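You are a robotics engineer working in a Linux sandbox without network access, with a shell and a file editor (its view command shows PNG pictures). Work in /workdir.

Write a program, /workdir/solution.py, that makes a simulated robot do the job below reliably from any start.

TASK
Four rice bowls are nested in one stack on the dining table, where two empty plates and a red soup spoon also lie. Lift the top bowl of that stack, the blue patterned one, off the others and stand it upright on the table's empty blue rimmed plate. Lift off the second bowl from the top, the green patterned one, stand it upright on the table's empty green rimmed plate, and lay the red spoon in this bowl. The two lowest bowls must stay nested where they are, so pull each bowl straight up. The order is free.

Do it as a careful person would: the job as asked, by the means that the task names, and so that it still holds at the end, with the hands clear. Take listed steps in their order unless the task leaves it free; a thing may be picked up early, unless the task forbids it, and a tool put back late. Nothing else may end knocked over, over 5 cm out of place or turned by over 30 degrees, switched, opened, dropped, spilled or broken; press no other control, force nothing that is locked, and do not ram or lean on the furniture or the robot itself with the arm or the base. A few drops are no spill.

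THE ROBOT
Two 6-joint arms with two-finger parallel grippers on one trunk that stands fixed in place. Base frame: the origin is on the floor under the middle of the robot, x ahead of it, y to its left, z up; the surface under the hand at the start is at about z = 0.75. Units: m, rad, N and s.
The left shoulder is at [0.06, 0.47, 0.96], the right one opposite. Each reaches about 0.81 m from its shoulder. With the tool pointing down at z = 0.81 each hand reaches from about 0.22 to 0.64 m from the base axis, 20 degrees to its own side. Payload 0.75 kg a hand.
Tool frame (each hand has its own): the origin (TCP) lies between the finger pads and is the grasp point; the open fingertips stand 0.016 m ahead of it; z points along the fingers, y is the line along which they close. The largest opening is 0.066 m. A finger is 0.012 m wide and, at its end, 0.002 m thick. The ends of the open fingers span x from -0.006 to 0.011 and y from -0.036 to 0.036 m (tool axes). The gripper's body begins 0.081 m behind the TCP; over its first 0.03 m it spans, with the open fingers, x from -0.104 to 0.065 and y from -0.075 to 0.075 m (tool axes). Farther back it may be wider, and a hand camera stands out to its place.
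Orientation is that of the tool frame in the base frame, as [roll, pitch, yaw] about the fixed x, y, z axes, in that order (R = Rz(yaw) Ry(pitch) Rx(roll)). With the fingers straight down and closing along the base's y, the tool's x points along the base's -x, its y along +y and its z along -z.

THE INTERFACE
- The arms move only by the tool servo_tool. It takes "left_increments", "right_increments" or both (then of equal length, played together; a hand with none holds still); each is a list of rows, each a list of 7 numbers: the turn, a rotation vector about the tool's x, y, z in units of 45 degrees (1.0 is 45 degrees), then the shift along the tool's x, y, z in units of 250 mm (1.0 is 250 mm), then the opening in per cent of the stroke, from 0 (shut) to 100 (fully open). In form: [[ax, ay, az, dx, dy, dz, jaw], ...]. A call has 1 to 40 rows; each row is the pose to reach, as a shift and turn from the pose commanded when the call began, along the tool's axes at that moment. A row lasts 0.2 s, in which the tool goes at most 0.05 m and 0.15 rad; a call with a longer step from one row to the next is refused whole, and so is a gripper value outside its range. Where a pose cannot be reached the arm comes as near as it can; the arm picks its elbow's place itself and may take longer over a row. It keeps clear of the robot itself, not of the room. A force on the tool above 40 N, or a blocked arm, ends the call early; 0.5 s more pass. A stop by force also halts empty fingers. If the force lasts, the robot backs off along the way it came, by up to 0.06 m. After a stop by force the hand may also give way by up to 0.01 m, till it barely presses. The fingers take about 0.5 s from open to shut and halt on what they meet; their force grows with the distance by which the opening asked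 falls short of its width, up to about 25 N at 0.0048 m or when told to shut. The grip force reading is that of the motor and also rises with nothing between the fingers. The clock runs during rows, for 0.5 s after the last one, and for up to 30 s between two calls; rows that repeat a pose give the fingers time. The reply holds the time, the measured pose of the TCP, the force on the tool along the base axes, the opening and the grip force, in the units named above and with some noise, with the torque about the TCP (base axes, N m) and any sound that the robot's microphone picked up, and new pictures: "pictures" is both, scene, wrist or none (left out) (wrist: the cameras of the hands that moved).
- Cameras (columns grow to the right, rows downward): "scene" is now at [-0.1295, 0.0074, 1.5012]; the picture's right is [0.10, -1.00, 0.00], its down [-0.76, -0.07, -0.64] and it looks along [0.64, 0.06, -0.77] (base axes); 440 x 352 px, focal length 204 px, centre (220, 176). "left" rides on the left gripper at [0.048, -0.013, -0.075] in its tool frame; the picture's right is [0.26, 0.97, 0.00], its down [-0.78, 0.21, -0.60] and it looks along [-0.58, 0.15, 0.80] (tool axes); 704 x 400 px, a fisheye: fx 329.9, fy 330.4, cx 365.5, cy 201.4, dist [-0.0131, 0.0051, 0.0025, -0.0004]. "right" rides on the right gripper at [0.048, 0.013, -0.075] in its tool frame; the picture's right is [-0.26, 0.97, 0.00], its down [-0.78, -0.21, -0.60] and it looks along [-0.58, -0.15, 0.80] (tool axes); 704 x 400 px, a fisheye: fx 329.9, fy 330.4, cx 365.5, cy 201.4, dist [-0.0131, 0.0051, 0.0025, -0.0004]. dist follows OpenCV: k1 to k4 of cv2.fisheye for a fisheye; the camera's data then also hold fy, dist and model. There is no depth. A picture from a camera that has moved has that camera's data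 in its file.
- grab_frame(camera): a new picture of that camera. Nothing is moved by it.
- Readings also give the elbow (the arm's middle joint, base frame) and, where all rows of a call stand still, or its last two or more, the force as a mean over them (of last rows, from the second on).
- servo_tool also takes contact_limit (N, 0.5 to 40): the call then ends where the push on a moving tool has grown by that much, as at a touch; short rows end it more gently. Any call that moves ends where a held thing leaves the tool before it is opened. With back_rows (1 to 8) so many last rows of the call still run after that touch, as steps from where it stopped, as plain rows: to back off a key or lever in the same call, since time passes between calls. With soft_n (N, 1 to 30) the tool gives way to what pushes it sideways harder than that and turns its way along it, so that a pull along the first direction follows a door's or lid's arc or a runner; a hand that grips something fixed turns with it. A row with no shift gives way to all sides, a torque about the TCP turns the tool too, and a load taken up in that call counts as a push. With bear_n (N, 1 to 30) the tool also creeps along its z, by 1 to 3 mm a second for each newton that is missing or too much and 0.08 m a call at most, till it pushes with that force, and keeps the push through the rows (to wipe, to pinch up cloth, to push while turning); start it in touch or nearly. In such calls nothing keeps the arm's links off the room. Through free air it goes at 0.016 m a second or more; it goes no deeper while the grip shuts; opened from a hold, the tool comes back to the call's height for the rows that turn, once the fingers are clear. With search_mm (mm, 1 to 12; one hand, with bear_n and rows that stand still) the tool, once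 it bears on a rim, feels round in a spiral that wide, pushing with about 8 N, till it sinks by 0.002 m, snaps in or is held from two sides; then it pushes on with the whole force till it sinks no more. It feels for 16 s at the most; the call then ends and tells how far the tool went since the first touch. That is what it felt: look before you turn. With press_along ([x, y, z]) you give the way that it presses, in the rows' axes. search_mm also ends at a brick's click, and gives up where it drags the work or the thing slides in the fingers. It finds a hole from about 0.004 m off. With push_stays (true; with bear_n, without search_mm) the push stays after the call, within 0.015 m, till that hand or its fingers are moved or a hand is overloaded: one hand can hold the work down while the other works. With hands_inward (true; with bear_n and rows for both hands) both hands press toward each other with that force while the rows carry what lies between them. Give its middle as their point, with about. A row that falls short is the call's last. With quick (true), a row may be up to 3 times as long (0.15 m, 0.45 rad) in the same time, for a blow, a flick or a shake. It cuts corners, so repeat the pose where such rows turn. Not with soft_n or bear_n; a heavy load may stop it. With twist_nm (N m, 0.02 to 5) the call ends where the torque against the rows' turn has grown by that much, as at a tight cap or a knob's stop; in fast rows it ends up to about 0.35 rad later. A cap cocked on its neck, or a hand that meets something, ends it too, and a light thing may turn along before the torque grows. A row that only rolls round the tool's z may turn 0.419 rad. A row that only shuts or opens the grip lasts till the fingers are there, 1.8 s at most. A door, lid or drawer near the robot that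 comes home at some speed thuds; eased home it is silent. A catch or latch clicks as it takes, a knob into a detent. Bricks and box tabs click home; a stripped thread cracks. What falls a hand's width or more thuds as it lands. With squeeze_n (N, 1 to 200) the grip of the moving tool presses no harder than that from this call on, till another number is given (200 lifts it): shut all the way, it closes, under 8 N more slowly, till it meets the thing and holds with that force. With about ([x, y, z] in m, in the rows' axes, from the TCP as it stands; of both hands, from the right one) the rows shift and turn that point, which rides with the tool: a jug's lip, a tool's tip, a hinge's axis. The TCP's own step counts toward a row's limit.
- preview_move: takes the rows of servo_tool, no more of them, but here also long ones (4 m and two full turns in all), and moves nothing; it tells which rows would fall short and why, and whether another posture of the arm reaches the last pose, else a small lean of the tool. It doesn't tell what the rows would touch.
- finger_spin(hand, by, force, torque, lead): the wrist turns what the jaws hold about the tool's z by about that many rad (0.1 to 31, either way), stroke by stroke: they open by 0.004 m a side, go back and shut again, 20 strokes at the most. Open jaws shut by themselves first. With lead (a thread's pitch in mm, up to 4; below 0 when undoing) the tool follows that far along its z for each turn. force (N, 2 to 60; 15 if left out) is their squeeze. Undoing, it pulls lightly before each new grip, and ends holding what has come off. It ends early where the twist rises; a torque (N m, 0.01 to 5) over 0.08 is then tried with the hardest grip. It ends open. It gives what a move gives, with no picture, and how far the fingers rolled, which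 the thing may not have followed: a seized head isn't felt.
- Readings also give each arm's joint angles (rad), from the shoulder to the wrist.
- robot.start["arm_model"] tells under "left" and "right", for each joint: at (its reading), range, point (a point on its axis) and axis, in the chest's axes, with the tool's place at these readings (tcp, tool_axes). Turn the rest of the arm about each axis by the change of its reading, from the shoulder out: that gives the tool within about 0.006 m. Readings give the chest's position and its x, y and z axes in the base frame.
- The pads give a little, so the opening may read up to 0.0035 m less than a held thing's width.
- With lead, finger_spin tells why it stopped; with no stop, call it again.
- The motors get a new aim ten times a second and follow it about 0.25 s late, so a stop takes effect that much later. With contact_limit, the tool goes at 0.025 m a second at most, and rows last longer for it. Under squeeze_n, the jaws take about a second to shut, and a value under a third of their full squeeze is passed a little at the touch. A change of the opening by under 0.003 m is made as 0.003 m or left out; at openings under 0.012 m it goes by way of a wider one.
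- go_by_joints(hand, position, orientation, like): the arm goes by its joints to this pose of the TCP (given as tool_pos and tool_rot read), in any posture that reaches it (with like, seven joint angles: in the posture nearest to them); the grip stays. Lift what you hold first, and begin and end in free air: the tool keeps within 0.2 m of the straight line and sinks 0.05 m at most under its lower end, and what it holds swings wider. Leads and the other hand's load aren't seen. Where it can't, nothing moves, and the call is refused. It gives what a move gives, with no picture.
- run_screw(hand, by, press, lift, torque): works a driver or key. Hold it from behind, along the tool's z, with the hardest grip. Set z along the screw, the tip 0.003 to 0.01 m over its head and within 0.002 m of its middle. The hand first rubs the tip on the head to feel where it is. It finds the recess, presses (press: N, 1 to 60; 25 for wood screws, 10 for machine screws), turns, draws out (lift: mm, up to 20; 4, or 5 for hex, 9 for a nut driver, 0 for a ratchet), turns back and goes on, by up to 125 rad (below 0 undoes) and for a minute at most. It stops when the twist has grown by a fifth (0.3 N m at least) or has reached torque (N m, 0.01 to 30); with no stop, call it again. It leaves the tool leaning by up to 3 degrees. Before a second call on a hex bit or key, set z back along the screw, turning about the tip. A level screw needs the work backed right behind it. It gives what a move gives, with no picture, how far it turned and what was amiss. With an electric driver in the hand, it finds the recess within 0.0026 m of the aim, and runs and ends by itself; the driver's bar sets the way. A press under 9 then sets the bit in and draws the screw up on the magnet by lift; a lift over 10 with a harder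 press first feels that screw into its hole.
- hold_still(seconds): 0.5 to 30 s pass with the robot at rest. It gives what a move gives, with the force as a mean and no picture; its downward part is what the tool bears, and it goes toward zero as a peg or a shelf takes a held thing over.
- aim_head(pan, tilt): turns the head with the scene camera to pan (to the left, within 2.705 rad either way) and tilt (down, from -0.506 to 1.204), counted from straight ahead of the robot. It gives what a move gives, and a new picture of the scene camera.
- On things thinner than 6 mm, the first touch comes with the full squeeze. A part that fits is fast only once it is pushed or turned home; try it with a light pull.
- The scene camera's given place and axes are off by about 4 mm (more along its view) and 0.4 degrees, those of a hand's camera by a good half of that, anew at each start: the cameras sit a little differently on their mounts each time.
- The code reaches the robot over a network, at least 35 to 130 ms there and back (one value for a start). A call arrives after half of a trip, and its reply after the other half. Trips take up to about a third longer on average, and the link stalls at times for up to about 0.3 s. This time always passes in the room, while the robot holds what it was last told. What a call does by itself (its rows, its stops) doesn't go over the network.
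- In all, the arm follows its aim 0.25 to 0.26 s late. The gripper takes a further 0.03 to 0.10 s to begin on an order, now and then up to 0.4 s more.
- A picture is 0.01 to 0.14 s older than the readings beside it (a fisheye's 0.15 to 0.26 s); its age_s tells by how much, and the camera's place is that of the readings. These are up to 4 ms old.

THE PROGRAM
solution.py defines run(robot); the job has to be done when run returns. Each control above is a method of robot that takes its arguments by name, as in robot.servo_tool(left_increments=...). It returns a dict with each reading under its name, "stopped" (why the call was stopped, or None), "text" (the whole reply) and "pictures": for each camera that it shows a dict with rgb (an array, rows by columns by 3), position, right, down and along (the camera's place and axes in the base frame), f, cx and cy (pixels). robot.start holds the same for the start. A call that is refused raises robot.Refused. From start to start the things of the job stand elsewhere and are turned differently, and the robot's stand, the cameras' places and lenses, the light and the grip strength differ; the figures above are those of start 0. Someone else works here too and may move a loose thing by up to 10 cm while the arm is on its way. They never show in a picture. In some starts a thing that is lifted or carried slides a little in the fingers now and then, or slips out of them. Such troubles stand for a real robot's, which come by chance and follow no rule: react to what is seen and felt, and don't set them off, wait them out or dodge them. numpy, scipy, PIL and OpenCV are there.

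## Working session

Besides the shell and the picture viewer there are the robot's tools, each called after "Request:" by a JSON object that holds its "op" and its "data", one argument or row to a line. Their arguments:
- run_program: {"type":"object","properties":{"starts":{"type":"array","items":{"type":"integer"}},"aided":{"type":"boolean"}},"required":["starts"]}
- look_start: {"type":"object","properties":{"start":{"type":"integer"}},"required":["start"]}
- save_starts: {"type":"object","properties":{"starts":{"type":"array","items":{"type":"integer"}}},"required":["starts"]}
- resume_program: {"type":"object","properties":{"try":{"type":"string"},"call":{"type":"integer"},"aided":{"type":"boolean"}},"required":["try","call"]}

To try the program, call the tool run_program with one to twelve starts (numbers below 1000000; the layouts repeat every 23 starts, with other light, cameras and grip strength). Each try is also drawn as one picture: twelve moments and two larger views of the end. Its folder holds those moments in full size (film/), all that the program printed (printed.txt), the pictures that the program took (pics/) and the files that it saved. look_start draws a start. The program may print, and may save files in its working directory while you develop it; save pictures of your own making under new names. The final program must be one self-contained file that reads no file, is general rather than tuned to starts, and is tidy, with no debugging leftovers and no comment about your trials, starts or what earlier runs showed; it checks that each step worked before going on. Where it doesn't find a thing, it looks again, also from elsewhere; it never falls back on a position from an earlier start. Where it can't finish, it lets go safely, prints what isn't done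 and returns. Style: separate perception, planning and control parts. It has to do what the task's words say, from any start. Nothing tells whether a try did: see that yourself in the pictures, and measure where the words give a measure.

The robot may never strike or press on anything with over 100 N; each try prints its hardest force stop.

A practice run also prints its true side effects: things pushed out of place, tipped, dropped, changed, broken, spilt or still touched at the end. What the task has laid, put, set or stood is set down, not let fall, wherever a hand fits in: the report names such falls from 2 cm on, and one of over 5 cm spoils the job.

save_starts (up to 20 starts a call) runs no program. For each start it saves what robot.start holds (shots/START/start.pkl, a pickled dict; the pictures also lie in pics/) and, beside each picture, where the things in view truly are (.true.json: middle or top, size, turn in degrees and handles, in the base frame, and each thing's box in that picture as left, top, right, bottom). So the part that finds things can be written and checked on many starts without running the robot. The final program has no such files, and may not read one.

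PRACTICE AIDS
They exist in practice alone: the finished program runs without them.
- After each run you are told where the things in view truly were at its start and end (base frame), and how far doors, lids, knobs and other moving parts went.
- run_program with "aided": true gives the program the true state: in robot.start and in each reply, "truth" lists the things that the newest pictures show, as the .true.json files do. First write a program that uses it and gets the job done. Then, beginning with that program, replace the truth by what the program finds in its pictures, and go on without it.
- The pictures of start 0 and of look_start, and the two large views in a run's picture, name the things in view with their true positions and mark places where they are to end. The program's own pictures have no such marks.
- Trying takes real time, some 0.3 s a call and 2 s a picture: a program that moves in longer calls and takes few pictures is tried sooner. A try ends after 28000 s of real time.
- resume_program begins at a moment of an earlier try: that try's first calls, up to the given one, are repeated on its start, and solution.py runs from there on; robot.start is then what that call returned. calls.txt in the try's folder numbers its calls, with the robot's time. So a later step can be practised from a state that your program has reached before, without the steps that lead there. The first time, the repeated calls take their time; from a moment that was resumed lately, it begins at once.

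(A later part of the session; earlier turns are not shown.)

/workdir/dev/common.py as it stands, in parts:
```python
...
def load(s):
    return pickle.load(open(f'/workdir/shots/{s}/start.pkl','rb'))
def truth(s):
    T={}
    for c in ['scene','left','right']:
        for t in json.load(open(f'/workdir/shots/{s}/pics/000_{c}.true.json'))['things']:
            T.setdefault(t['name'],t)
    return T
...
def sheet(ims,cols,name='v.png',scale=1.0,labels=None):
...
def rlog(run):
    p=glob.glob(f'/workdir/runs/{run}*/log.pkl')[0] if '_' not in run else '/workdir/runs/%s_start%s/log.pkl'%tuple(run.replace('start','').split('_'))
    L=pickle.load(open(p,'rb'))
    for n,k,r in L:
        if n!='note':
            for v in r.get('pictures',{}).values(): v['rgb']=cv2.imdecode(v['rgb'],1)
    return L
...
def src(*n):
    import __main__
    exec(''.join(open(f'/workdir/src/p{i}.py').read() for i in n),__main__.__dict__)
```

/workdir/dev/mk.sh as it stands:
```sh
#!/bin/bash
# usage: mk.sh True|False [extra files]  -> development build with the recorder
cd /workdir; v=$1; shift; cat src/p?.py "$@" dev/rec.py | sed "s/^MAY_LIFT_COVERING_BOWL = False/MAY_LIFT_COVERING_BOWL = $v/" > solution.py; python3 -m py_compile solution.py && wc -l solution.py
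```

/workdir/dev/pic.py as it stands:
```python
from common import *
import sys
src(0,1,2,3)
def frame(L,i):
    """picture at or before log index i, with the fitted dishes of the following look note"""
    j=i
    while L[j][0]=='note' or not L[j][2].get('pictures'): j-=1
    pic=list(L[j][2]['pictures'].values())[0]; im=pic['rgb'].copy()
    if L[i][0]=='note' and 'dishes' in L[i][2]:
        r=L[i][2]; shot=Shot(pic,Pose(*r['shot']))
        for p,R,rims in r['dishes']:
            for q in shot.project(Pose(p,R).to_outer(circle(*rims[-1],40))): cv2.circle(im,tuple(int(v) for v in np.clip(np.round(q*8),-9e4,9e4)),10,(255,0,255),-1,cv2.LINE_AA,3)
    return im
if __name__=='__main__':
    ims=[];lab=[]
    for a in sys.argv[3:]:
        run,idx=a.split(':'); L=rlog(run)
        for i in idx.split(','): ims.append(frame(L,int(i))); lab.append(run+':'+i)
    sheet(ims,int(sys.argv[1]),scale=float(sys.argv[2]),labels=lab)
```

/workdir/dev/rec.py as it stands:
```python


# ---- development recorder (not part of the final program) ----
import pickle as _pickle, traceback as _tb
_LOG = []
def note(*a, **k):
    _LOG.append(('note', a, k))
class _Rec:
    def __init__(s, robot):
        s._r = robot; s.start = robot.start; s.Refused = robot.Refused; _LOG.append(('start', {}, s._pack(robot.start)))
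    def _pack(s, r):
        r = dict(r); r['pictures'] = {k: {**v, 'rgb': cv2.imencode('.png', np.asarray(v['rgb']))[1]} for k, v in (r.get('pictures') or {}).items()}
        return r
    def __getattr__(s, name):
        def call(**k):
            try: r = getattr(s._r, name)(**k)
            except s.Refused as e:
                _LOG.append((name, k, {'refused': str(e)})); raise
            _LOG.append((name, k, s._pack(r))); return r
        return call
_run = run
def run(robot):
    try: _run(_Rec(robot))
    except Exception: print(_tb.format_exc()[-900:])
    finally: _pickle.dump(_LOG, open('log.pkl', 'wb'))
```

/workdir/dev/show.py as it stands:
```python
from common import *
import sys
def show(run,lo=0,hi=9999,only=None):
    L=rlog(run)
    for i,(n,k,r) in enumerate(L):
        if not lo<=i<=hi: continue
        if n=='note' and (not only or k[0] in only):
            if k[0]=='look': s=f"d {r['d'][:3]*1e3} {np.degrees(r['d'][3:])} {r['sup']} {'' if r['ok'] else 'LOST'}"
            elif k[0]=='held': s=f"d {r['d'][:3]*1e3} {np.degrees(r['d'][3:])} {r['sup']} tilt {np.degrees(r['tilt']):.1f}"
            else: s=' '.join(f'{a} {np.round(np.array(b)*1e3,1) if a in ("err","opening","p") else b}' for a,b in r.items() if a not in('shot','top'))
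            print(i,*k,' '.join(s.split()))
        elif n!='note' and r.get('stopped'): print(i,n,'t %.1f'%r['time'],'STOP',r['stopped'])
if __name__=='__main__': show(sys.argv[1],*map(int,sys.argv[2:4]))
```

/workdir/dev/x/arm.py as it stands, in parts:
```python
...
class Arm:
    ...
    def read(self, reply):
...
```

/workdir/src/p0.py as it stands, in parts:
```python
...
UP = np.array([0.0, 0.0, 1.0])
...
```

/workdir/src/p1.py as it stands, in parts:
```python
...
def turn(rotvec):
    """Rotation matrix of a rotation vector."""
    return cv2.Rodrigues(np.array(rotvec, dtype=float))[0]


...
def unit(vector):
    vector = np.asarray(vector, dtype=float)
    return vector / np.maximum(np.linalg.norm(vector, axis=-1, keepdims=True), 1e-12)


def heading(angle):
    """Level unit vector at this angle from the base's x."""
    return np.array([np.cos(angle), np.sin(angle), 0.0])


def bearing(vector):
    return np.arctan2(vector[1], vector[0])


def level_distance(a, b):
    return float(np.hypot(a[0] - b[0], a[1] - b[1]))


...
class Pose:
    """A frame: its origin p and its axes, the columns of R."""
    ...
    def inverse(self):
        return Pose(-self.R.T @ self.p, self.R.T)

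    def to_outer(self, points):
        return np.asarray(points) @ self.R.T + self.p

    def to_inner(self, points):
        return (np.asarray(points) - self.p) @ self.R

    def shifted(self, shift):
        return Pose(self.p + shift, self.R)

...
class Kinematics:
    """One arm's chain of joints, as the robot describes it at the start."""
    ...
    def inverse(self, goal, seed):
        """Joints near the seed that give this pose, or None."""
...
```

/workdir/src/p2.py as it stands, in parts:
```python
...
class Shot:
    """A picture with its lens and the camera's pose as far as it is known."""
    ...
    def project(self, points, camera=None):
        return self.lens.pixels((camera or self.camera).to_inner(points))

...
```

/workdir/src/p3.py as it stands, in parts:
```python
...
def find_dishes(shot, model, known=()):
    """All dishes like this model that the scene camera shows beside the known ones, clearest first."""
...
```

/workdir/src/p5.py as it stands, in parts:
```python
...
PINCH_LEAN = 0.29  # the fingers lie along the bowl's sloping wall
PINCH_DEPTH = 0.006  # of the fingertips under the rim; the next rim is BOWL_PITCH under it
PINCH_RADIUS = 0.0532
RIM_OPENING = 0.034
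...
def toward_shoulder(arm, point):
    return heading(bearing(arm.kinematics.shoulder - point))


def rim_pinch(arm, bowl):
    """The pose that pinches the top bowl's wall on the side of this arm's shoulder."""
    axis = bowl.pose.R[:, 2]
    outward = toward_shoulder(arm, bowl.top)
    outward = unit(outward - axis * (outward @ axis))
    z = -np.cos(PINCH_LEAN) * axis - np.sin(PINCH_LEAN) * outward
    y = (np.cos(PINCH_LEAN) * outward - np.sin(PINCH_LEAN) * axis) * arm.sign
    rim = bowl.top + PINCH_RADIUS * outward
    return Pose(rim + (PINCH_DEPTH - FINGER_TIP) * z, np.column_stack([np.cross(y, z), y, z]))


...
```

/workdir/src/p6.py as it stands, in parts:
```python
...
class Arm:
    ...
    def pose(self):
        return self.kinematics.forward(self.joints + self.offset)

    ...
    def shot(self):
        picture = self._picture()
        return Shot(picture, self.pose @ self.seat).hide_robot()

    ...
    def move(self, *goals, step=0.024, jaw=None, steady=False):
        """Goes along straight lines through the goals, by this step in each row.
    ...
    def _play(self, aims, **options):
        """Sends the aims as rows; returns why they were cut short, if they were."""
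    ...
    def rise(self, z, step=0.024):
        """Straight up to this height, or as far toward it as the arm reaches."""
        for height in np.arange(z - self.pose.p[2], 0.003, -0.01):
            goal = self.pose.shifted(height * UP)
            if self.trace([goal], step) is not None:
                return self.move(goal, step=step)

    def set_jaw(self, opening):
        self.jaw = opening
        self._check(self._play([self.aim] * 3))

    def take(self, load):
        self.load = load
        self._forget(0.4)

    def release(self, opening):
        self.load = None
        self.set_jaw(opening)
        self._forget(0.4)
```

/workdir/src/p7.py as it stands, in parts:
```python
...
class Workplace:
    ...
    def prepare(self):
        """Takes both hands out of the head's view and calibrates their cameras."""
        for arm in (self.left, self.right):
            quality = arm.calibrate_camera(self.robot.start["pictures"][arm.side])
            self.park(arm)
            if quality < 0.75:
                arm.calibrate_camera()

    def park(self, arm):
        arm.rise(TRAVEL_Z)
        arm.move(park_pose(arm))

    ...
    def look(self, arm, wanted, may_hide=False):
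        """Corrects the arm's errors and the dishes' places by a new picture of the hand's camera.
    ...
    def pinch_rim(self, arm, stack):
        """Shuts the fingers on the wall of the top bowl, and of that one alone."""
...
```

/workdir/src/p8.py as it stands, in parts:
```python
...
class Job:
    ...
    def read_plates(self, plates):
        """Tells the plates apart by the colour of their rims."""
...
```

```bash
cd /workdir/dev; python3 show.py 019_5 126 200 | cut -c1-170; python3 - <<'E'
from common import *
print([ (truth(s)['red blessing rice bowl']['yaw'],truth(s)['brown blessing rice bowl']['yaw']) for s in range(23) if 'brown blessing rice bowl' in truth(s)])
E
python3 show.py 017_1 | tail -8| cut -c1-170; python3 show.py 017_6 | tail -22| cut -c1-170
```

```text
126 servo_tool t 105.6 STOP stopped in row 4 (right hand): the held thing left the tool; the commanded pose is now the measured one
128 state fail p [ 0.7 6. 92.7] tilt 0 rel 144.0 yaw 72.0 opening 0.0
133 look right d [1.5 4. 6. ] [ 0.4 -1.4 1.3] [(4, 23), (37, 71), (0, 0), (36, 45)]
136 look right d [ 3.4 2.6 -2.2] [ 0.1 1.1 -0.7] [(22, 28), (45, 61), (0, 0), (32, 32)]
140 look right d [-0.7 -2.7 -0.8] [-0.9 -0. 0.4] [(42, 43), (52, 76), (0, 0), (35, 37)]
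143 look right d [0.9 1.5 0.2] [-0. 0.3 -0.1] [(30, 31), (27, 41), (0, 0), (22, 23)]
146 state open p [-4. 36.9 30. ] tilt 37 rel 162.9 yaw 74.0 opening 34.1
150 state shut p [-0.6 50.6 35.1] tilt 27 rel 156.9 yaw 80.0 opening 4.8
153 state up3 p [ 0.8 35.4 62.6] tilt 5 rel 159.1 yaw 78.0 opening 2.6
156 state up6 p [ 1.3 36.6 63.8] tilt 5 rel 159.2 yaw 78.0 opening 2.6
159 state out p [ 1.1 36.4 63.9] tilt 5 rel 158.5 yaw 79.0 opening 2.6
162 state back p [ 1.1 36.7 63.3] tilt 5 rel 159.2 yaw 78.0 opening 2.6
170 look right d [ 3.7 -6.2 -1.2] [-0.2 0.2 -1. ] [(0, 0), (88, 91), (0, 0), (0, 0)] LOST
171 search 
174 look right d [ 0.5 1.6 -1.4] [ 0.5 0.1 -0.1] [(0, 0), (110, 112), (0, 0), (0, 0)] LOST
182 state fail p [-97.8 198.1 243.2] tilt 0 rel 192.0 yaw 78.0 opening 34.3
186 look right d [-6.9 2.5 0.9] [0.3 0.6 0.1] [(0, 0), (93, 93), (0, 0), (0, 0)] LOST
187 search 
190 look right d [ 2. 1.4 -0.8] [ 0.1 -0.1 0.1] [(0, 0), (123, 124), (0, 0), (0, 0)] LOST
198 state fail p [-96.2 196.1 249.8] tilt 0 rel 192.4 yaw 78.0 opening 34.3
[(90.0, 90.0), (90.0, 90.0), (90.0, 90.0), (90.0, 90.0), (90.0, 90.0), (90.0, 90.0), (90.0, 90.0), (90.0, 90.0), (90.0, 90.0), (90.0, 90.0), (90.0, 90.0), (90.0, 90.0), (90.0, 90.0), (90.0, 90.0), (90.0, 90.0), (90.0, 90.0), (90.0, 90.0), (90.0, 90.0), (90.0, 90.0), (90.0, 90.0), (90.0, 90.0), (90.0, 90.0), (90.0, 90.0)]
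185 look left d [-0.1 -0.8 1.6] [-0.2 -0.2 -0.1] [(0, 0), (0, 0), (31, 60), (0, 0)]
188 held left d [0.2 0.1 0. ] [-0.5 0.4 -0. ] (41, 46) tilt 0.6
189 look left d [-0.2 0.6 -0.8] [0.1 0.1 0. ] [(0, 0), (0, 0), (22, 41), (0, 0)]
192 held left d [-0.4 -0.1 0.1] [ 0.2 -0.2 0. ] (47, 54) tilt 0.2
193 look left d [0. 0. 0.] [0. 0. 0.] [(0, 0), (0, 0), (18, 33), (0, 0)] LOST
194 search 
197 held left d [-0.2 -0.4 -0.2] [ 0.9 -0.9 0. ] (31, 58) tilt 1.6
198 look left d [-0.1 -0.3 0.9] [-0.1 -0.1 -0.1] [(0, 0), (0, 0), (41, 59), (0, 0)]
192 look right d [ 0.6 -0.1 -1.3] [-0. 0.1 0. ] [(0, 30), (51, 51), (0, 0), (21, 21), (0, 0)] LOST
193 search 
196 held right d [ 0.1 0.8 -2.8] [-2.3 0. -0. ] (43, 61) tilt 11.1
197 look right d [ 0.2 -0.2 -0.6] [-0.1 0. 0.1] [(63, 63), (65, 65), (0, 0), (0, 5), (0, 0)]
200 held right d [-4.4 -1. 1.3] [-1.6 -6.4 0. ] (43, 60) tilt 6.6
201 look right d [-0.4 -0.5 0.4] [-0.1 0.1 -0. ] [(0, 0), (53, 54), (0, 0), (0, 0), (0, 0)] LOST
204 held right d [-1.2 -0.1 0.1] [-0.8 -2.5 0. ] (45, 60) tilt 2.8
205 look right d [ 0.2 -0.1 0.2] [-0. -0. 0.] [(0, 0), (53, 53), (0, 0), (0, 0), (0, 0)] LOST
208 held right d [ 4.8 0.4 -1.4] [ 4.6 9.2 -0. ] (55, 63) tilt 10.0
209 look right d [ 0.3 -0. -1.2] [-0.1 0.1 0. ] [(0, 30), (53, 53), (2, 3), (19, 19), (0, 0)] LOST
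210 search 
213 held right d [ 0.2 1.4 -1.6] [-1.6 -1.2 0. ] (42, 63) tilt 8.7
214 look right d [-0.3 0.9 0.8] [ 0.2 -0.2 0.1] [(59, 59), (66, 66), (0, 0), (0, 0), (0, 0)]
217 held right d [-3.8 -1.4 1.5] [-1.8 -6.4 0. ] (44, 61) tilt 6.6
218 look right d [-0.4 -0.4 0. ] [-0.1 0.1 -0. ] [(0, 0), (54, 56), (0, 0), (0, 0), (0, 0)] LOST
221 held right d [-1. -0.1 0.2] [ 0. -1.6 0. ] (45, 60) tilt 2.1
222 look right d [ 0.2 -0.3 0.1] [-0. -0. -0.] [(0, 0), (47, 47), (0, 0), (0, 0), (0, 0)] LOST
225 held right d [ 4.8 1. -1.6] [ 4. 9.2 -0. ] (55, 64) tilt 10.0
226 look right d [ 0.5 -0.2 -1.1] [-0.1 0.1 -0. ] [(0, 29), (49, 52), (4, 4), (21, 21), (0, 0)] LOST
227 search 
230 held right d [ 1.1 1.2 -1.8] [-1. 1.1 -0. ] (41, 63) tilt 11.1
231 look right d [-0.6 0.9 1. ] [ 0.2 -0.1 0.2] [(67, 67), (70, 70), (0, 0), (0, 0), (0, 0)]
```

```bash
cd /workdir/dev; python3 pic.py 2 1.0 019_5:140,170 017_1:193 017_6:214,218,226
```

```text
(no output)
```

View /workdir/dev/v.png

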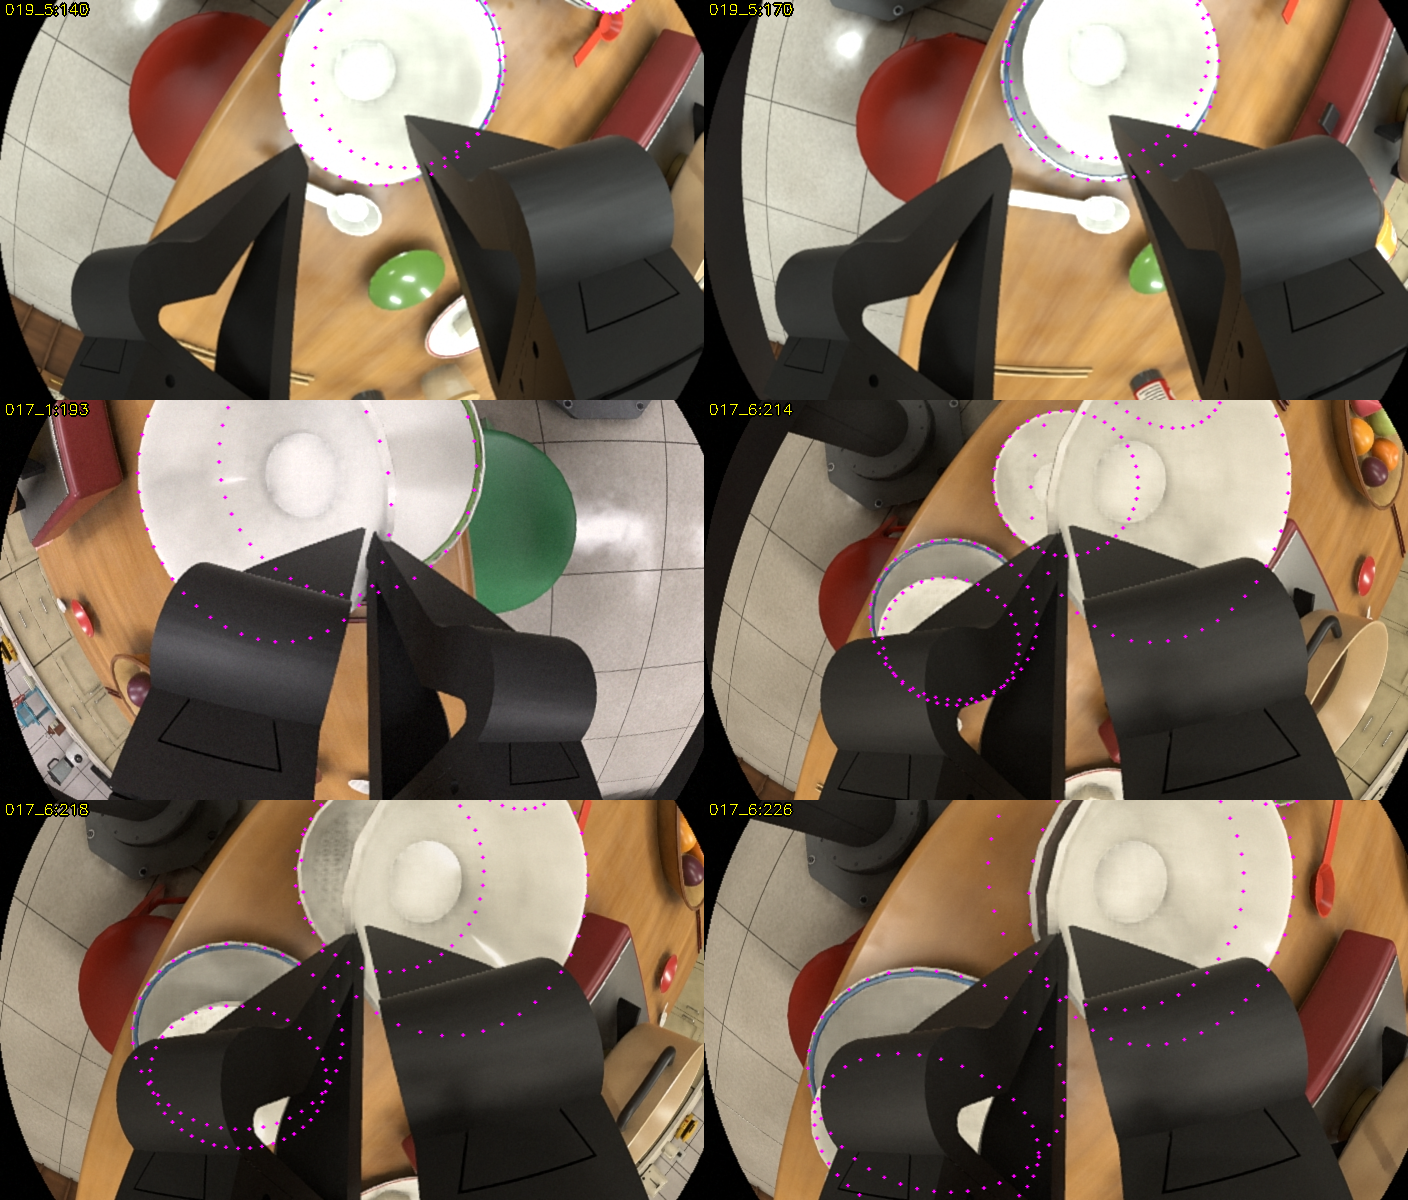

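```bash
cd /workdir/dev; cat b2.py; cat > b4.py <<'E'
from common import *
src(0,1,2,3,5)
st=load(0)
K={s:Kinematics(st,s) for s in('left','right')}
print(K['left'].limits, K['left'].points, K['left'].axes, K['left'].tool.p, K['left'].home)
def reach(k,pose):
    for seed in (k.home, k.home+np.array([0,.6,.3,0,0,0]), k.home+np.array([0,.8,.6,-.5,0,0])):
        j=k.inverse(pose,seed)
        if j is not None: return j
for s in range(23):
    T=truth(s)
    if 'melamine soup spoon' not in T: print(s,'no spoon in view'); continue
    sp=T['melamine soup spoon']; c=np.array(sp['centre']); st_=np.array(T['blue flower rice bowl']['centre']); g=np.array(T['green rimmed side plate']['centre'])
    out=[]
    for side,k in K.items():
        o=heading(bearing(k.shoulder-c)); best=None
        for pitch in np.arange(0,1.2,.05):
            z=-np.cos(pitch)*UP-np.sin(pitch)*o; x=np.cos(pitch)*o-np.sin(pitch)*UP
            j=reach(k,Pose([c[0],c[1],.77],np.column_stack([x,np.cross(z,x),z])))
            if j is not None: best=pitch;break
        out.append((side,round(level_distance(k.shoulder,c),3),None if best is None else round(best,2),None if j is None else round(j[3],2)))
    print(s,'stack',st_[:2].round(2).tolist(),'spoon',c[:2].tolist(),sp['yaw'],'green',g[:2].round(2).tolist(),out)
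E
OMP_NUM_THREADS=1 python3 b4.py
```

```text
from common import *
src(0,1,2,3,5)
st=load(0)
class A:
    def __init__(s,side): s.kinematics=Kinematics(st,side); s.sign=1 if side=='left' else -1
def sv(arm,stack,pitch,dz,az=0,r=.105):
    outward=heading(bearing(toward_shoulder(arm, stack.top))+az*arm.sign)
    z = -np.cos(pitch) * UP - np.sin(pitch) * outward
    x = np.cos(pitch) * outward - np.sin(pitch) * UP
    return Pose(stack.top + r * outward + dz * UP, np.column_stack([x, np.cross(z, x), z]))
R={}
for s in range(23):
    T=truth(s); stack=Dish.bowls(T['blue flower rice bowl']['centre'],4)
    for side,n in(('right','blue'),('left','green')):
        a=A(side); K=a.kinematics; b=Dish.bowls(T[n+' rimmed side plate']['centre'],1,.756)
        for tag,P in (('set',rim_pinch(a,b)),('pinch',rim_pinch(a,stack)),('sv.8',sv(a,stack,.8,-.022)),('sv.45',sv(a,stack,.45,-.032)),('sv.45up',sv(a,stack,.45,.1)),('sv.35',sv(a,stack,.35,-.032)),('sv.6az',sv(a,stack,.6,-.028,.6))):
            q=K.inverse(P,K.inverse(Pose(P.p+[0,0,.1],np.diag([-1.,1,-1])),K.home) if K.inverse(Pose(P.p+[0,0,.1],np.diag([-1.,1,-1])),K.home) is not None else K.home); R.setdefault((side,tag),[]).append(np.full(6,np.nan) if q is None else np.degrees(q))
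for k,v in R.items(): v=np.array(v); print(k,'fail',np.isnan(v[:,0]).sum(),'q3',np.nanmin(v[:,3]).round(),np.nanmax(v[:,3]).round(),'q4',np.nanmin(v[:,4]).round(),np.nanmax(v[:,4]).round())
[[-3.1  3.1]
 [-1.8  1.2]
 [ 0.   3.1]
 [-3.1  3.1]
 [-1.8  2.2]
 [-3.1  3.1]] [[0.1 0.5 0.9]
 [0.1 0.5 1. ]
 [0.1 0.4 1.2]
 [0.3 0.2 1.3]
 [0.3 0.2 1.3]
 [0.3 0.2 1.2]] [[ 0.   0.  -1. ]
 [ 0.8  0.6  0. ]
 [ 0.8  0.6  0. ]
 [-0.6  0.8 -0.1]
 [ 0.8  0.6  0. ]
 [ 0.  -0.   1. ]] [0.3 0.2 1.1] [ 0.9  0.2  1.3 -0.   1.7  0.9]
0 stack [0.42, 0.01] spoon [0.571, 0.14] -90.0 green [0.42, 0.18] [('left', 0.608, np.float64(0.05), np.float64(0.0)), ('right', 0.796, None, None)]
1 stack [0.47, 0.06] spoon [0.594, 0.074] 174.0 green [0.44, 0.25] [('left', 0.665, np.float64(0.35), np.float64(0.0)), ('right', 0.762, None, None)]
2 stack [0.42, 0.01] spoon [0.542, 0.058] -87.0 green [0.42, 0.18] [('left', 0.634, np.float64(0.2), np.float64(0.0)), ('right', 0.715, np.float64(0.7), np.float64(-0.0))]
3 stack [0.37, 0.01] spoon [0.511, 0.11] 106.0 green [0.36, 0.2] [('left', 0.577, np.float64(0.0), np.float64(0.0)), ('right', 0.735, np.float64(0.9), np.float64(-0.0))]
4 stack [0.42, 0.01] spoon [0.561, 0.141] -56.0 green [0.42, 0.18] [('left', 0.6, np.float64(0.0), np.float64(0.0)), ('right', 0.79, None, None)]
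5 stack [0.42, 0.01] spoon [0.535, 0.012] -106.0 green [0.45, 0.18] [('left', 0.66, np.float64(0.35), np.float64(0.0)), ('right', 0.677, np.float64(0.45), np.float64(-0.0))]
6 stack [0.42, 0.06] spoon [0.553, 0.216] 126.0 green [0.42, 0.23] [('left', 0.555, np.float64(0.0), np.float64(0.0)), ('right', 0.845, None, None)]
7 stack [0.42, 0.01] spoon [0.559, -0.027] -103.0 green [0.41, 0.18] [('left', 0.704, np.float64(0.6), np.float64(0.0)), ('right', 0.667, np.float64(0.4), np.float64(-0.0))]
8 stack [0.42, 0.01] spoon [0.534, 0.084] -102.0 green [0.42, 0.18] [('left', 0.611, np.float64(0.1), np.float64(0.0)), ('right', 0.729, np.float64(0.8), np.float64(-0.0))]
9 stack [0.42, 0.06] spoon [0.534, 0.048] -114.0 green [0.42, 0.23] [('left', 0.635, np.float64(0.2), np.float64(0.0)), ('right', 0.702, np.float64(0.6), np.float64(-0.0))]
10 stack [0.42, 0.06] spoon [0.539, 0.241] 93.0 green [0.4, 0.23] [('left', 0.531, np.float64(0.0), np.float64(0.0)), ('right', 0.857, None, None)]
11 stack [0.37, 0.01] spoon [0.512, 0.08] 75.0 green [0.36, 0.18] [('left', 0.597, np.float64(0.0), np.float64(0.0)), ('right', 0.712, np.float64(0.65), np.float64(-0.0))]
12 stack [0.42, 0.01] spoon [0.596, 0.201] -27.0 green [0.42, 0.18] [('left', 0.6, np.float64(0.05), np.float64(0.0)), ('right', 0.859, None, None)]
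13 stack [0.47, 0.06] spoon [0.609, 0.121] 84.0 green [0.46, 0.23] [('left', 0.651, np.float64(0.3), np.float64(0.0)), ('right', 0.807, None, None)]
14 stack [0.42, 0.06] spoon [0.566, 0.021] 102.0 green [0.47, 0.22] [('left', 0.677, np.float64(0.45), np.float64(0.0)), ('right', 0.705, np.float64(0.6), np.float64(-0.0))]
15 stack [0.47, 0.01] spoon [0.63, 0.219] 23.0 green [0.46, 0.18] [('left', 0.623, np.float64(0.15), np.float64(0.0)), ('right', 0.894, None, None)]
16 stack [0.42, 0.01] spoon [0.53, 0.083] -81.0 green [0.42, 0.18] [('left', 0.609, np.float64(0.05), np.float64(0.0)), ('right', 0.726, np.float64(0.8), np.float64(-0.0))]
17 stack [0.37, 0.01] spoon [0.497, -0.01] -58.0 green [0.36, 0.18] [('left', 0.649, np.float64(0.3), np.float64(0.0)), ('right', 0.634, np.float64(0.2), np.float64(-0.0))]
18 stack [0.37, 0.01] spoon [0.489, -0.058] -95.0 green [0.36, 0.18] [('left', 0.68, np.float64(0.45), np.float64(0.0)), ('right', 0.595, np.float64(0.0), np.float64(-0.0))]
19 stack [0.42, 0.01] spoon [0.544, -0.008] 39.0 green [0.42, 0.18] [('left', 0.68, np.float64(0.45), np.float64(0.0)), ('right', 0.669, np.float64(0.4), np.float64(-0.0))]
20 stack [0.37, 0.01] spoon [0.535, 0.074] 89.0 green [0.42, 0.17] [('left', 0.619, np.float64(0.1), np.float64(0.0)), ('right', 0.722, np.float64(0.75), np.float64(-0.0))]
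21 stack [0.42, 0.01] spoon [0.57, 0.126] 81.0 green [0.42, 0.18] [('left', 0.615, np.float64(0.1), np.float64(0.0)), ('right', 0.784, None, None)]
22 stack [0.37, -0.04] spoon [0.503, -0.059] -12.0 green [0.38, 0.14] [('left', 0.69, np.float64(0.5), np.float64(0.0)), ('right', 0.604, np.float64(0.05), np.float64(-0.0))]
```

```bash
cd /workdir/dev; ls ../runs/017_start3/film; python3 - <<'E'
from common import *
import glob
fs=sorted(glob.glob('/workdir/runs/017_start3/film/*.png'))
ims=[cv2.imread(f)[...,::-1] for f in fs]; print(ims[0].shape)
sheet([ims[i] for i in (2,4,6,9)],2,scale=1.0)
E
```

```text
00_0s.png
01_7s.png
02_29s.png
03_41s.png
04_59s.png
05_71s.png
06_87s.png
07_99s.png
08_119s.png
09_134s.png
10_161s.png
11_172s.png
(400, 640, 3)
```

View /workdir/dev/v.png

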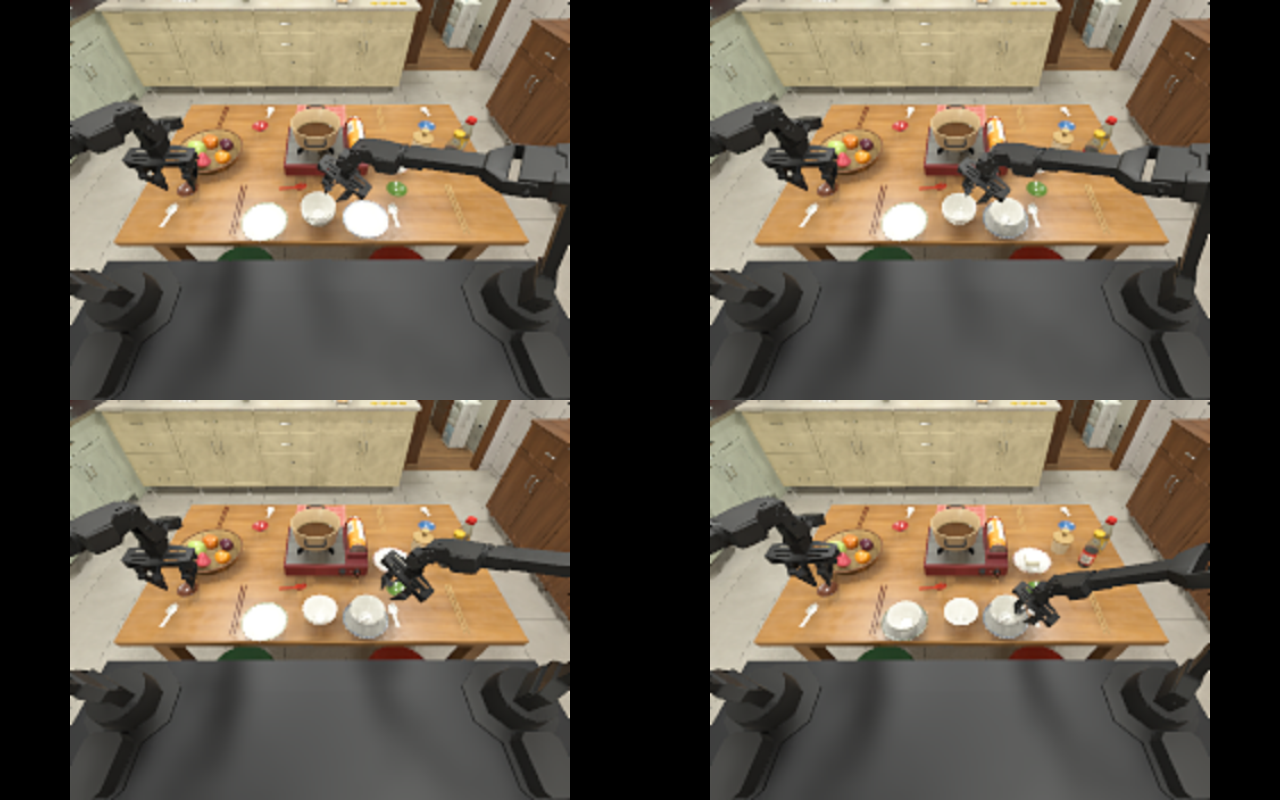

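```bash
cd /workdir/dev; cat > x/e9.py <<'E'

def run(robot):
    job = Job(robot); W = job.place; W.prepare(); L, R = W.left, W.right
    job.read_plates(job.find_dishes()); W.park(R)
    def snap(tag, arm, **k):
        s = arm.shot(); note('snap', tag, shot=(s.camera.p, s.camera.R), left=(L.pose.p, L.pose.R), **k)
    down = np.diag([-1., 1, -1])
    # the left hand seen by the right camera
    L.move(Pose([.36, .10, .97], down), jaw=.025)
    Rr = turn([.85, 0, 0]) @ turn([0, 0, np.pi / 2]) @ down
    R.move(Pose([.33, -.25, 1.03], turn([0, 0, .8]) @ down), Pose([.33, -.13, 1.03], Rr)); snap('a', R)
    L.move(Pose([.36, .10, .97], turn([0, 0, -np.pi / 2]) @ down)); snap('b', R)
    R.move(Pose([.33, -.25, 1.03], turn([0, 0, .8]) @ down)); W.park(R)
    sp = [t for t in robot.start['truth'] if t['name'].startswith('melamine')][0]; c = np.array(sp['centre'])
    for tag, az, pitch, d, h in (('top', 1.57, .0, .0, .12), ('top2', 1.57, .1, .0, .05), ('side', 2.6, .45, .05, .045), ('low', 1.9, .5, .06, .02)):
        o = heading(az); z = -np.cos(pitch) * UP - np.sin(pitch) * o; x = np.cos(pitch) * o - np.sin(pitch) * UP
        try:
            L.move(Pose(c + d * o + h * UP, np.column_stack([x, np.cross(z, x), z])), jaw=.066)
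            W.look(L, job.stack); snap(tag, L)
        except Failure as f: print(tag, f)
    L.rise(.95)
E
./mk.sh True dev/x/e9.py
```

```text
1078 solution.py
```

Request:
{"op": "run_program", "data": {
  "starts": [10],
  "aided": true
}}

```text
start 10: the program ran to its end; ended at 56 s after 31 calls; force stops 0; side effects: none; picture: runs/020_start10/film.png
truly, at the start (base frame, m): blue flower rice bowl middle [0.42, 0.06, 0.81], turned 90.0 degrees; blue rimmed side plate middle [0.415, -0.105, 0.761], turned 90.0 degrees; green flower rice bowl middle [0.42, 0.06, 0.789], turned 90.0 degrees; green rimmed side plate middle [0.405, 0.226, 0.761], turned 78.0 degrees; melamine soup spoon middle [0.539, 0.241, 0.763], turned 93.0 degrees; red blessing rice bowl middle [0.42, 0.06, 0.8], turned 90.0 degrees; brown blessing rice bowl middle [0.42, 0.06, 0.779], turned 90.0 degrees; china soup spoon middle [0.428, -0.21, 0.763], turned -180.0 degrees; gas can lock lever middle [0.607, -0.032, 0.803], slid to 0.0 (shut 0.0, open 0.025); cassette stove knob middle [0.609, -0.09, 0.79], turned to 0.0 degrees (shut 0.0, open 160.0); green sauce dish middle [0.55, -0.24, 0.76], turned 90.0 degrees; red lacquer chopstick middle [0.47, 0.346, 0.753], turned -180.0 degrees; red lacquer chopstick middle [0.47, 0.36, 0.753], turned -180.0 degrees; stove gas cartridge middle [0.755, -0.092, 0.855], turned -90.0 degrees
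truly, at the end (base frame, m): blue flower rice bowl middle [0.42, 0.06, 0.81], turned 90.0 degrees; blue rimmed side plate middle [0.415, -0.105, 0.761], turned 90.0 degrees; green flower rice bowl middle [0.42, 0.06, 0.789], turned 90.0 degrees; green rimmed side plate middle [0.405, 0.226, 0.761], turned 78.0 degrees; melamine soup spoon middle [0.539, 0.241, 0.763], turned 93.0 degrees; red blessing rice bowl middle [0.42, 0.06, 0.8], turned 90.0 degrees; brown blessing rice bowl middle [0.42, 0.06, 0.779], turned 90.0 degrees; red lacquer chopstick middle [0.47, 0.346, 0.753], turned -180.0 degrees; red lacquer chopstick middle [0.47, 0.36, 0.753], turned -180.0 degrees; mandarin middle [0.716, 0.463, 0.779], turned 90.0 degrees; brown sauce dish middle [0.55, 0.56, 0.76], turned 90.0 degrees; clay hot pot middle [0.75, 0.07, 0.89], turned -180.0 degrees; bamboo chopstick middle [0.47, -0.44, 0.753], turned -180.0 degrees; wax apple middle [0.693, 0.536, 0.786], turned 90.0 degrees; bamboo chopstick middle [0.47, -0.454, 0.753], turned -180.0 degrees; china soup spoon middle [0.428, -0.21, 0.763], turned -180.0 degrees
truly, parts that move: gas can lock lever slides from 0 (shut) to 25 (open) mm: 0 at the start, 0 to 0 on the way, 0 at the end; cassette stove knob turns from 0 (shut) to 160 (open) degrees: 0 at the start, 0 to 0 on the way, 0 at the end
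```

```bash
cd /workdir/dev; cat > b5.py <<'E'
from common import *
src(0,1,2,3)
L=rlog('020_10'); ims=[];lab=[]
for i,(n,k,r) in enumerate(L):
    if n=='note' and k[0]=='snap':
        pic=list(L[i-1][2]['pictures'].values())[0]; im=pic['rgb'].copy(); s=Shot(pic,Pose(*r['shot']))
        if k[1] in 'ab':
            T=Pose(*r['left'])
            def line(a,b,c):
                P=s.project(T.to_outer(np.linspace(a,b,20))); cv2.polylines(im,[P.round().astype(np.int32)],False,c,1)
            for z in(-.081,-.111):
                line([-.104,0,z],[.065,0,z],(255,255,0)); line([0,-.075,z],[0,.075,z],(0,255,255))
            line([0,0,.016],[0,0,-.2],(255,0,255))
        ims.append(im);lab.append(k[1])
sheet(ims,2,labels=lab)
E
python3 b5.py
```

```text
(no output)
```

View /workdir/dev/v.png

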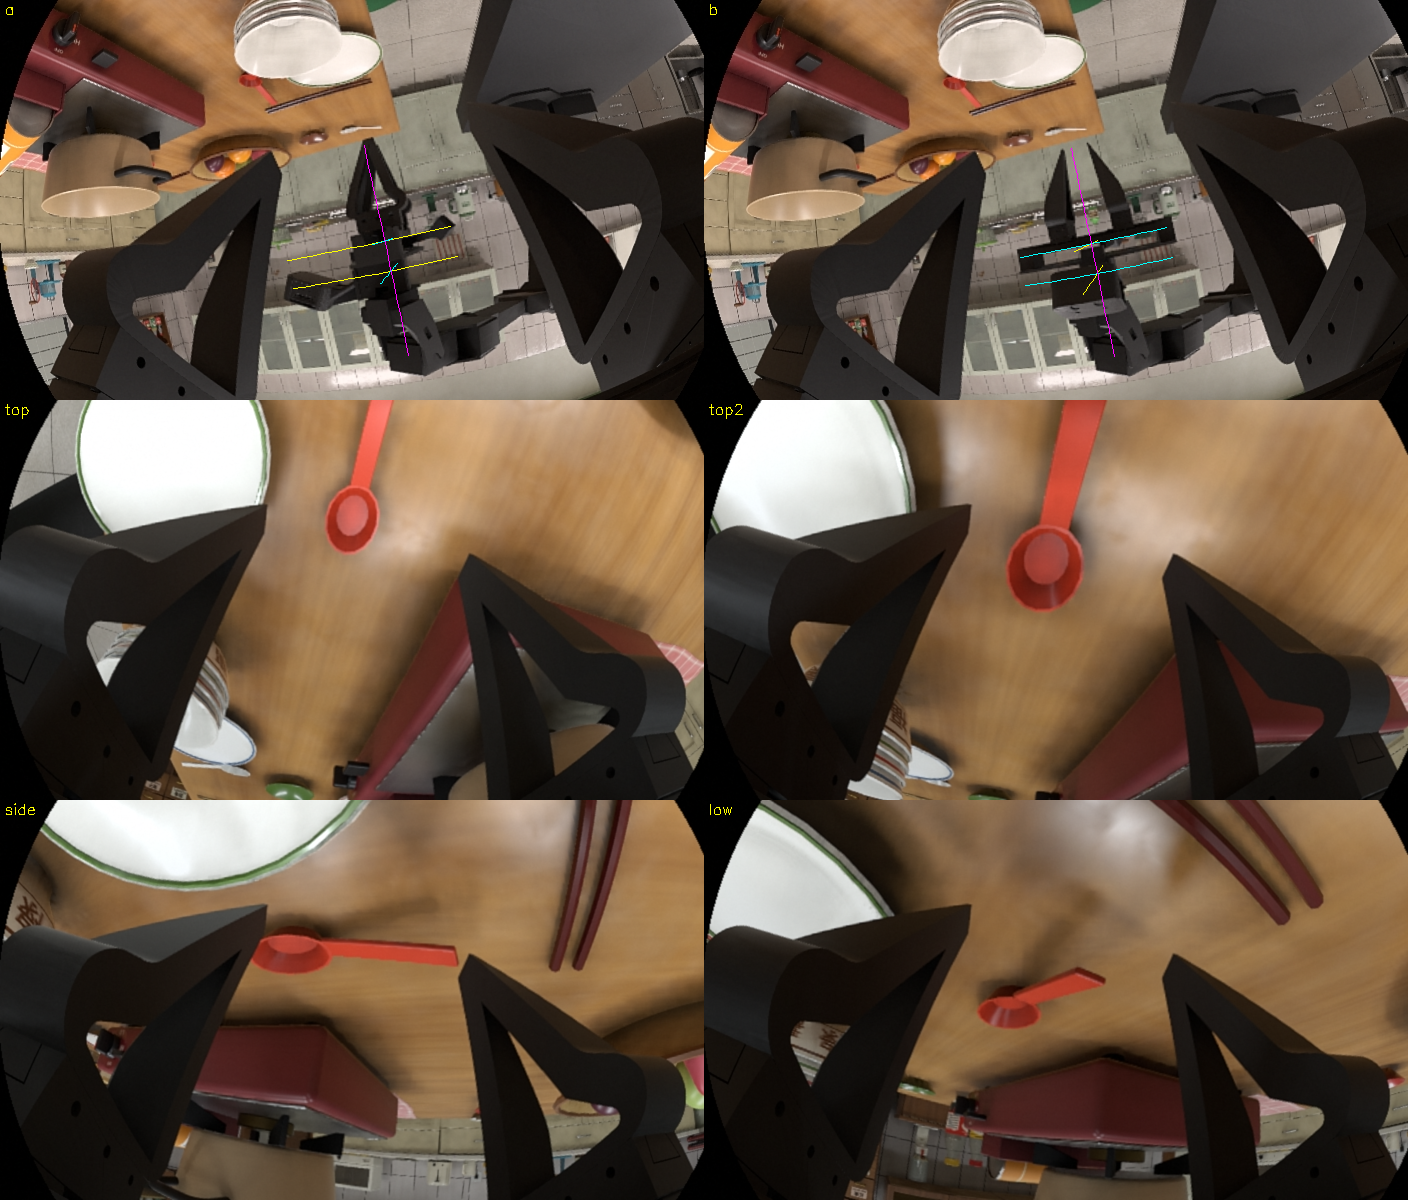

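```bash
cd /workdir/dev; python3 - <<'E'
import re
p='/workdir/src/p5.py'; s=open(p).read()
s=s.replace("""    outward = toward_shoulder(arm, bowl.top)
    outward = unit(outward - axis""","""    outward = heading(PINCH_BEARING * arm.sign)
    outward = unit(outward - axis""")
s=s.replace("PINCH_DEPTH = 0.006 ","PINCH_BEARING = np.radians(112.5)\nPINCH_DEPTH = 0.006 ")
open(p,'w').write(s)
E
cat > x/e10.py <<'E'

def run(robot):
    job = Job(robot); W = job.place; W.prepare(); job.read_plates(job.find_dishes()); S = job.stack
    def state(tag, A, G):
        r = robot.grab_frame(camera=A.side); b = [t for t in r['truth'] if 'rice bowl' in t['name']]
        b.sort(key=lambda t: -t['centre'][2])
        note('state', tag, p=A.pose.to_inner(b[0]['centre']), err=G.to_inner(A.pose.p), tilt=[t['tilt'] for t in b], yaw=[t['yaw'] for t in b], xy=b[-1]['centre'][:2], opening=A.opening)
    for A, how in ((W.right, 'soft'), (W.right, 'open'), (W.left, 'soft'), (W.left, 'open')):
        if A is W.left and how == 'soft': W.park(W.right)
        try:
            W.pinch_rim(A, S); G = rim_pinch(A, S); state(how + ' shut', A, G)
            if how == 'soft': A._play([A.aim] * 3, squeeze_n=1)
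            else: A.set_jaw(A.opening + .004)
            A.move(A.pose.shifted(.008 * A.pose.R[:, 2]), step=.002); state('down', A, G)
            A.jaw = 0; A._play([A.aim] * 4, squeeze_n=200); state('shut2', A, G); A.take('x')
            P = A.pose
            A.move(P.shifted(.02 * UP), step=.004); A.move(P.shifted(.058 * UP), step=.012); state('up', A, G)
            A.move(P.shifted(.012 * UP), step=.012); A.move(P.shifted(.001 * UP), step=.003, steady=True); A.release(.012); A.set_jaw(RIM_OPENING); A.rise(.93)
        except Failure as f:
            print(how, f); state('fail', A, G); A.set_jaw(RIM_OPENING); A.rise(.95)
E
./mk.sh True dev/x/e10.py
```

```text
1078 solution.py
```

Request:
{"op": "run_program", "data": {
  "starts": [8,13],
  "aided": true
}}

```text
start 8: the program ran to its end; ended at 135 s after 111 calls; force stops 0; side effects: guest bowl red was to be left alone; picture: runs/021_start8/film.png
truly, at the start (base frame, m): blue flower rice bowl middle [0.42, 0.01, 0.81], turned 90.0 degrees; blue rimmed side plate middle [0.434, -0.142, 0.761], turned -91.0 degrees; green flower rice bowl middle [0.42, 0.01, 0.789], turned 90.0 degrees; green rimmed side plate middle [0.415, 0.18, 0.761], turned 90.0 degrees; melamine soup spoon middle [0.534, 0.084, 0.763], turned -102.0 degrees; red blessing rice bowl middle [0.42, 0.01, 0.8], turned 90.0 degrees; brown blessing rice bowl middle [0.42, 0.01, 0.779], turned 90.0 degrees; china soup spoon middle [0.428, -0.26, 0.763], turned -180.0 degrees; gas can lock lever middle [0.607, -0.082, 0.803], slid to 0.0 (shut 0.0, open 0.025); cassette stove knob middle [0.609, -0.14, 0.79], turned to 0.0 degrees (shut 0.0, open 160.0); green sauce dish middle [0.55, -0.29, 0.76], turned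 90.0 degrees; red lacquer chopstick middle [0.47, 0.296, 0.753], turned -180.0 degrees; red lacquer chopstick middle [0.47, 0.31, 0.753], turned -180.0 degrees
truly, at the end (base frame, m): blue flower rice bowl middle [0.422, 0.013, 0.81], turned 88.0 degrees; blue rimmed side plate middle [0.434, -0.142, 0.761], turned -91.0 degrees; green flower rice bowl middle [0.422, 0.013, 0.789], turned 88.0 degrees; green rimmed side plate middle [0.415, 0.18, 0.761], turned 90.0 degrees; melamine soup spoon middle [0.534, 0.084, 0.763], turned -102.0 degrees; red blessing rice bowl middle [0.422, 0.013, 0.8], turned 88.0 degrees; brown blessing rice bowl middle [0.422, 0.013, 0.779], turned 88.0 degrees; gas can lock lever middle [0.607, -0.082, 0.803], slid to 0.0 (shut 0.0, open 0.025); red lacquer chopstick middle [0.47, 0.296, 0.753], turned -180.0 degrees; red lacquer chopstick middle [0.47, 0.31, 0.753], turned -180.0 degrees; cassette stove knob middle [0.609, -0.14, 0.79], turned to 0.0 degrees (shut 0.0, open 160.0); china soup spoon middle [0.428, -0.26, 0.763], turned -180.0 degrees; clay hot pot middle [0.75, 0.02, 0.89], turned 180.0 degrees; bamboo chopstick middle [0.47, -0.49, 0.753], turned -180.0 degrees; bamboo chopstick middle [0.47, -0.504, 0.753], turned -180.0 degrees; green sauce dish middle [0.55, -0.29, 0.76], turned 90.0 degrees
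truly, parts that move: gas can lock lever slides from 0 (shut) to 25 (open) mm: 0 at the start, 0 to 0 on the way, 0 at the end; cassette stove knob turns from 0 (shut) to 160 (open) degrees: 0 at the start, 0 to 0 on the way, 0 at the end

start 13: the program ran to its end; ended at 200 s after 181 calls; force stops 0; side effects: none; picture: runs/021_start13/film.png
truly, at the start (base frame, m): blue flower rice bowl middle [0.47, 0.06, 0.81], turned 89.0 degrees; blue rimmed side plate middle [0.465, -0.105, 0.761], turned 90.0 degrees; green flower rice bowl middle [0.47, 0.06, 0.789], turned 90.0 degrees; green rimmed side plate middle [0.465, 0.23, 0.761], turned 90.0 degrees; melamine soup spoon middle [0.609, 0.121, 0.763], turned 84.0 degrees; red blessing rice bowl middle [0.47, 0.06, 0.8], turned 90.0 degrees; brown blessing rice bowl middle [0.47, 0.06, 0.779], turned 90.0 degrees; china soup spoon middle [0.478, -0.21, 0.763], turned -180.0 degrees; green sauce dish middle [0.6, -0.24, 0.76], turned 90.0 degrees; gas can lock lever middle [0.657, -0.032, 0.803], slid to 0.0 (shut 0.0, open 0.025); cassette stove knob middle [0.659, -0.09, 0.79], turned to 0.0 degrees (shut 0.0, open 160.0); red lacquer chopstick middle [0.52, 0.346, 0.753], turned -180.0 degrees; red lacquer chopstick middle [0.52, 0.36, 0.753], turned -180.0 degrees; bamboo chopstick middle [0.52, -0.44, 0.753], turned -180.0 degrees
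truly, at the end (base frame, m): blue flower rice bowl middle [0.472, 0.06, 0.81], turned 89.0 degrees; blue rimmed side plate middle [0.465, -0.105, 0.761], turned 90.0 degrees; green flower rice bowl middle [0.472, 0.06, 0.789], turned 89.0 degrees; green rimmed side plate middle [0.465, 0.23, 0.761], turned 90.0 degrees; melamine soup spoon middle [0.609, 0.121, 0.763], turned 84.0 degrees; red blessing rice bowl middle [0.472, 0.06, 0.8], turned 89.0 degrees; brown blessing rice bowl middle [0.472, 0.06, 0.779], turned 89.0 degrees; gas can lock lever middle [0.657, -0.032, 0.803], slid to 0.0 (shut 0.0, open 0.025); red lacquer chopstick middle [0.52, 0.346, 0.753], turned -180.0 degrees; red lacquer chopstick middle [0.52, 0.36, 0.753], turned -180.0 degrees; cassette stove knob middle [0.659, -0.09, 0.79], turned to 0.0 degrees (shut 0.0, open 160.0); clay hot pot middle [0.8, 0.07, 0.89], turned 180.0 degrees; bamboo chopstick middle [0.52, -0.44, 0.753], turned -180.0 degrees; china soup spoon middle [0.478, -0.21, 0.763], turned -180.0 degrees; bamboo chopstick middle [0.52, -0.454, 0.753], turned -180.0 degrees; cassette stove middle [0.8, 0.03, 0.802], turned -90.0 degrees
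truly, parts that move: gas can lock lever slides from 0 (shut) to 25 (open) mm: 0 at the start, 0 to 0 on the way, 0 at the end; cassette stove knob turns from 0 (shut) to 160 (open) degrees: 0 at the start, 0 to 0 on the way, 0 at the end
```

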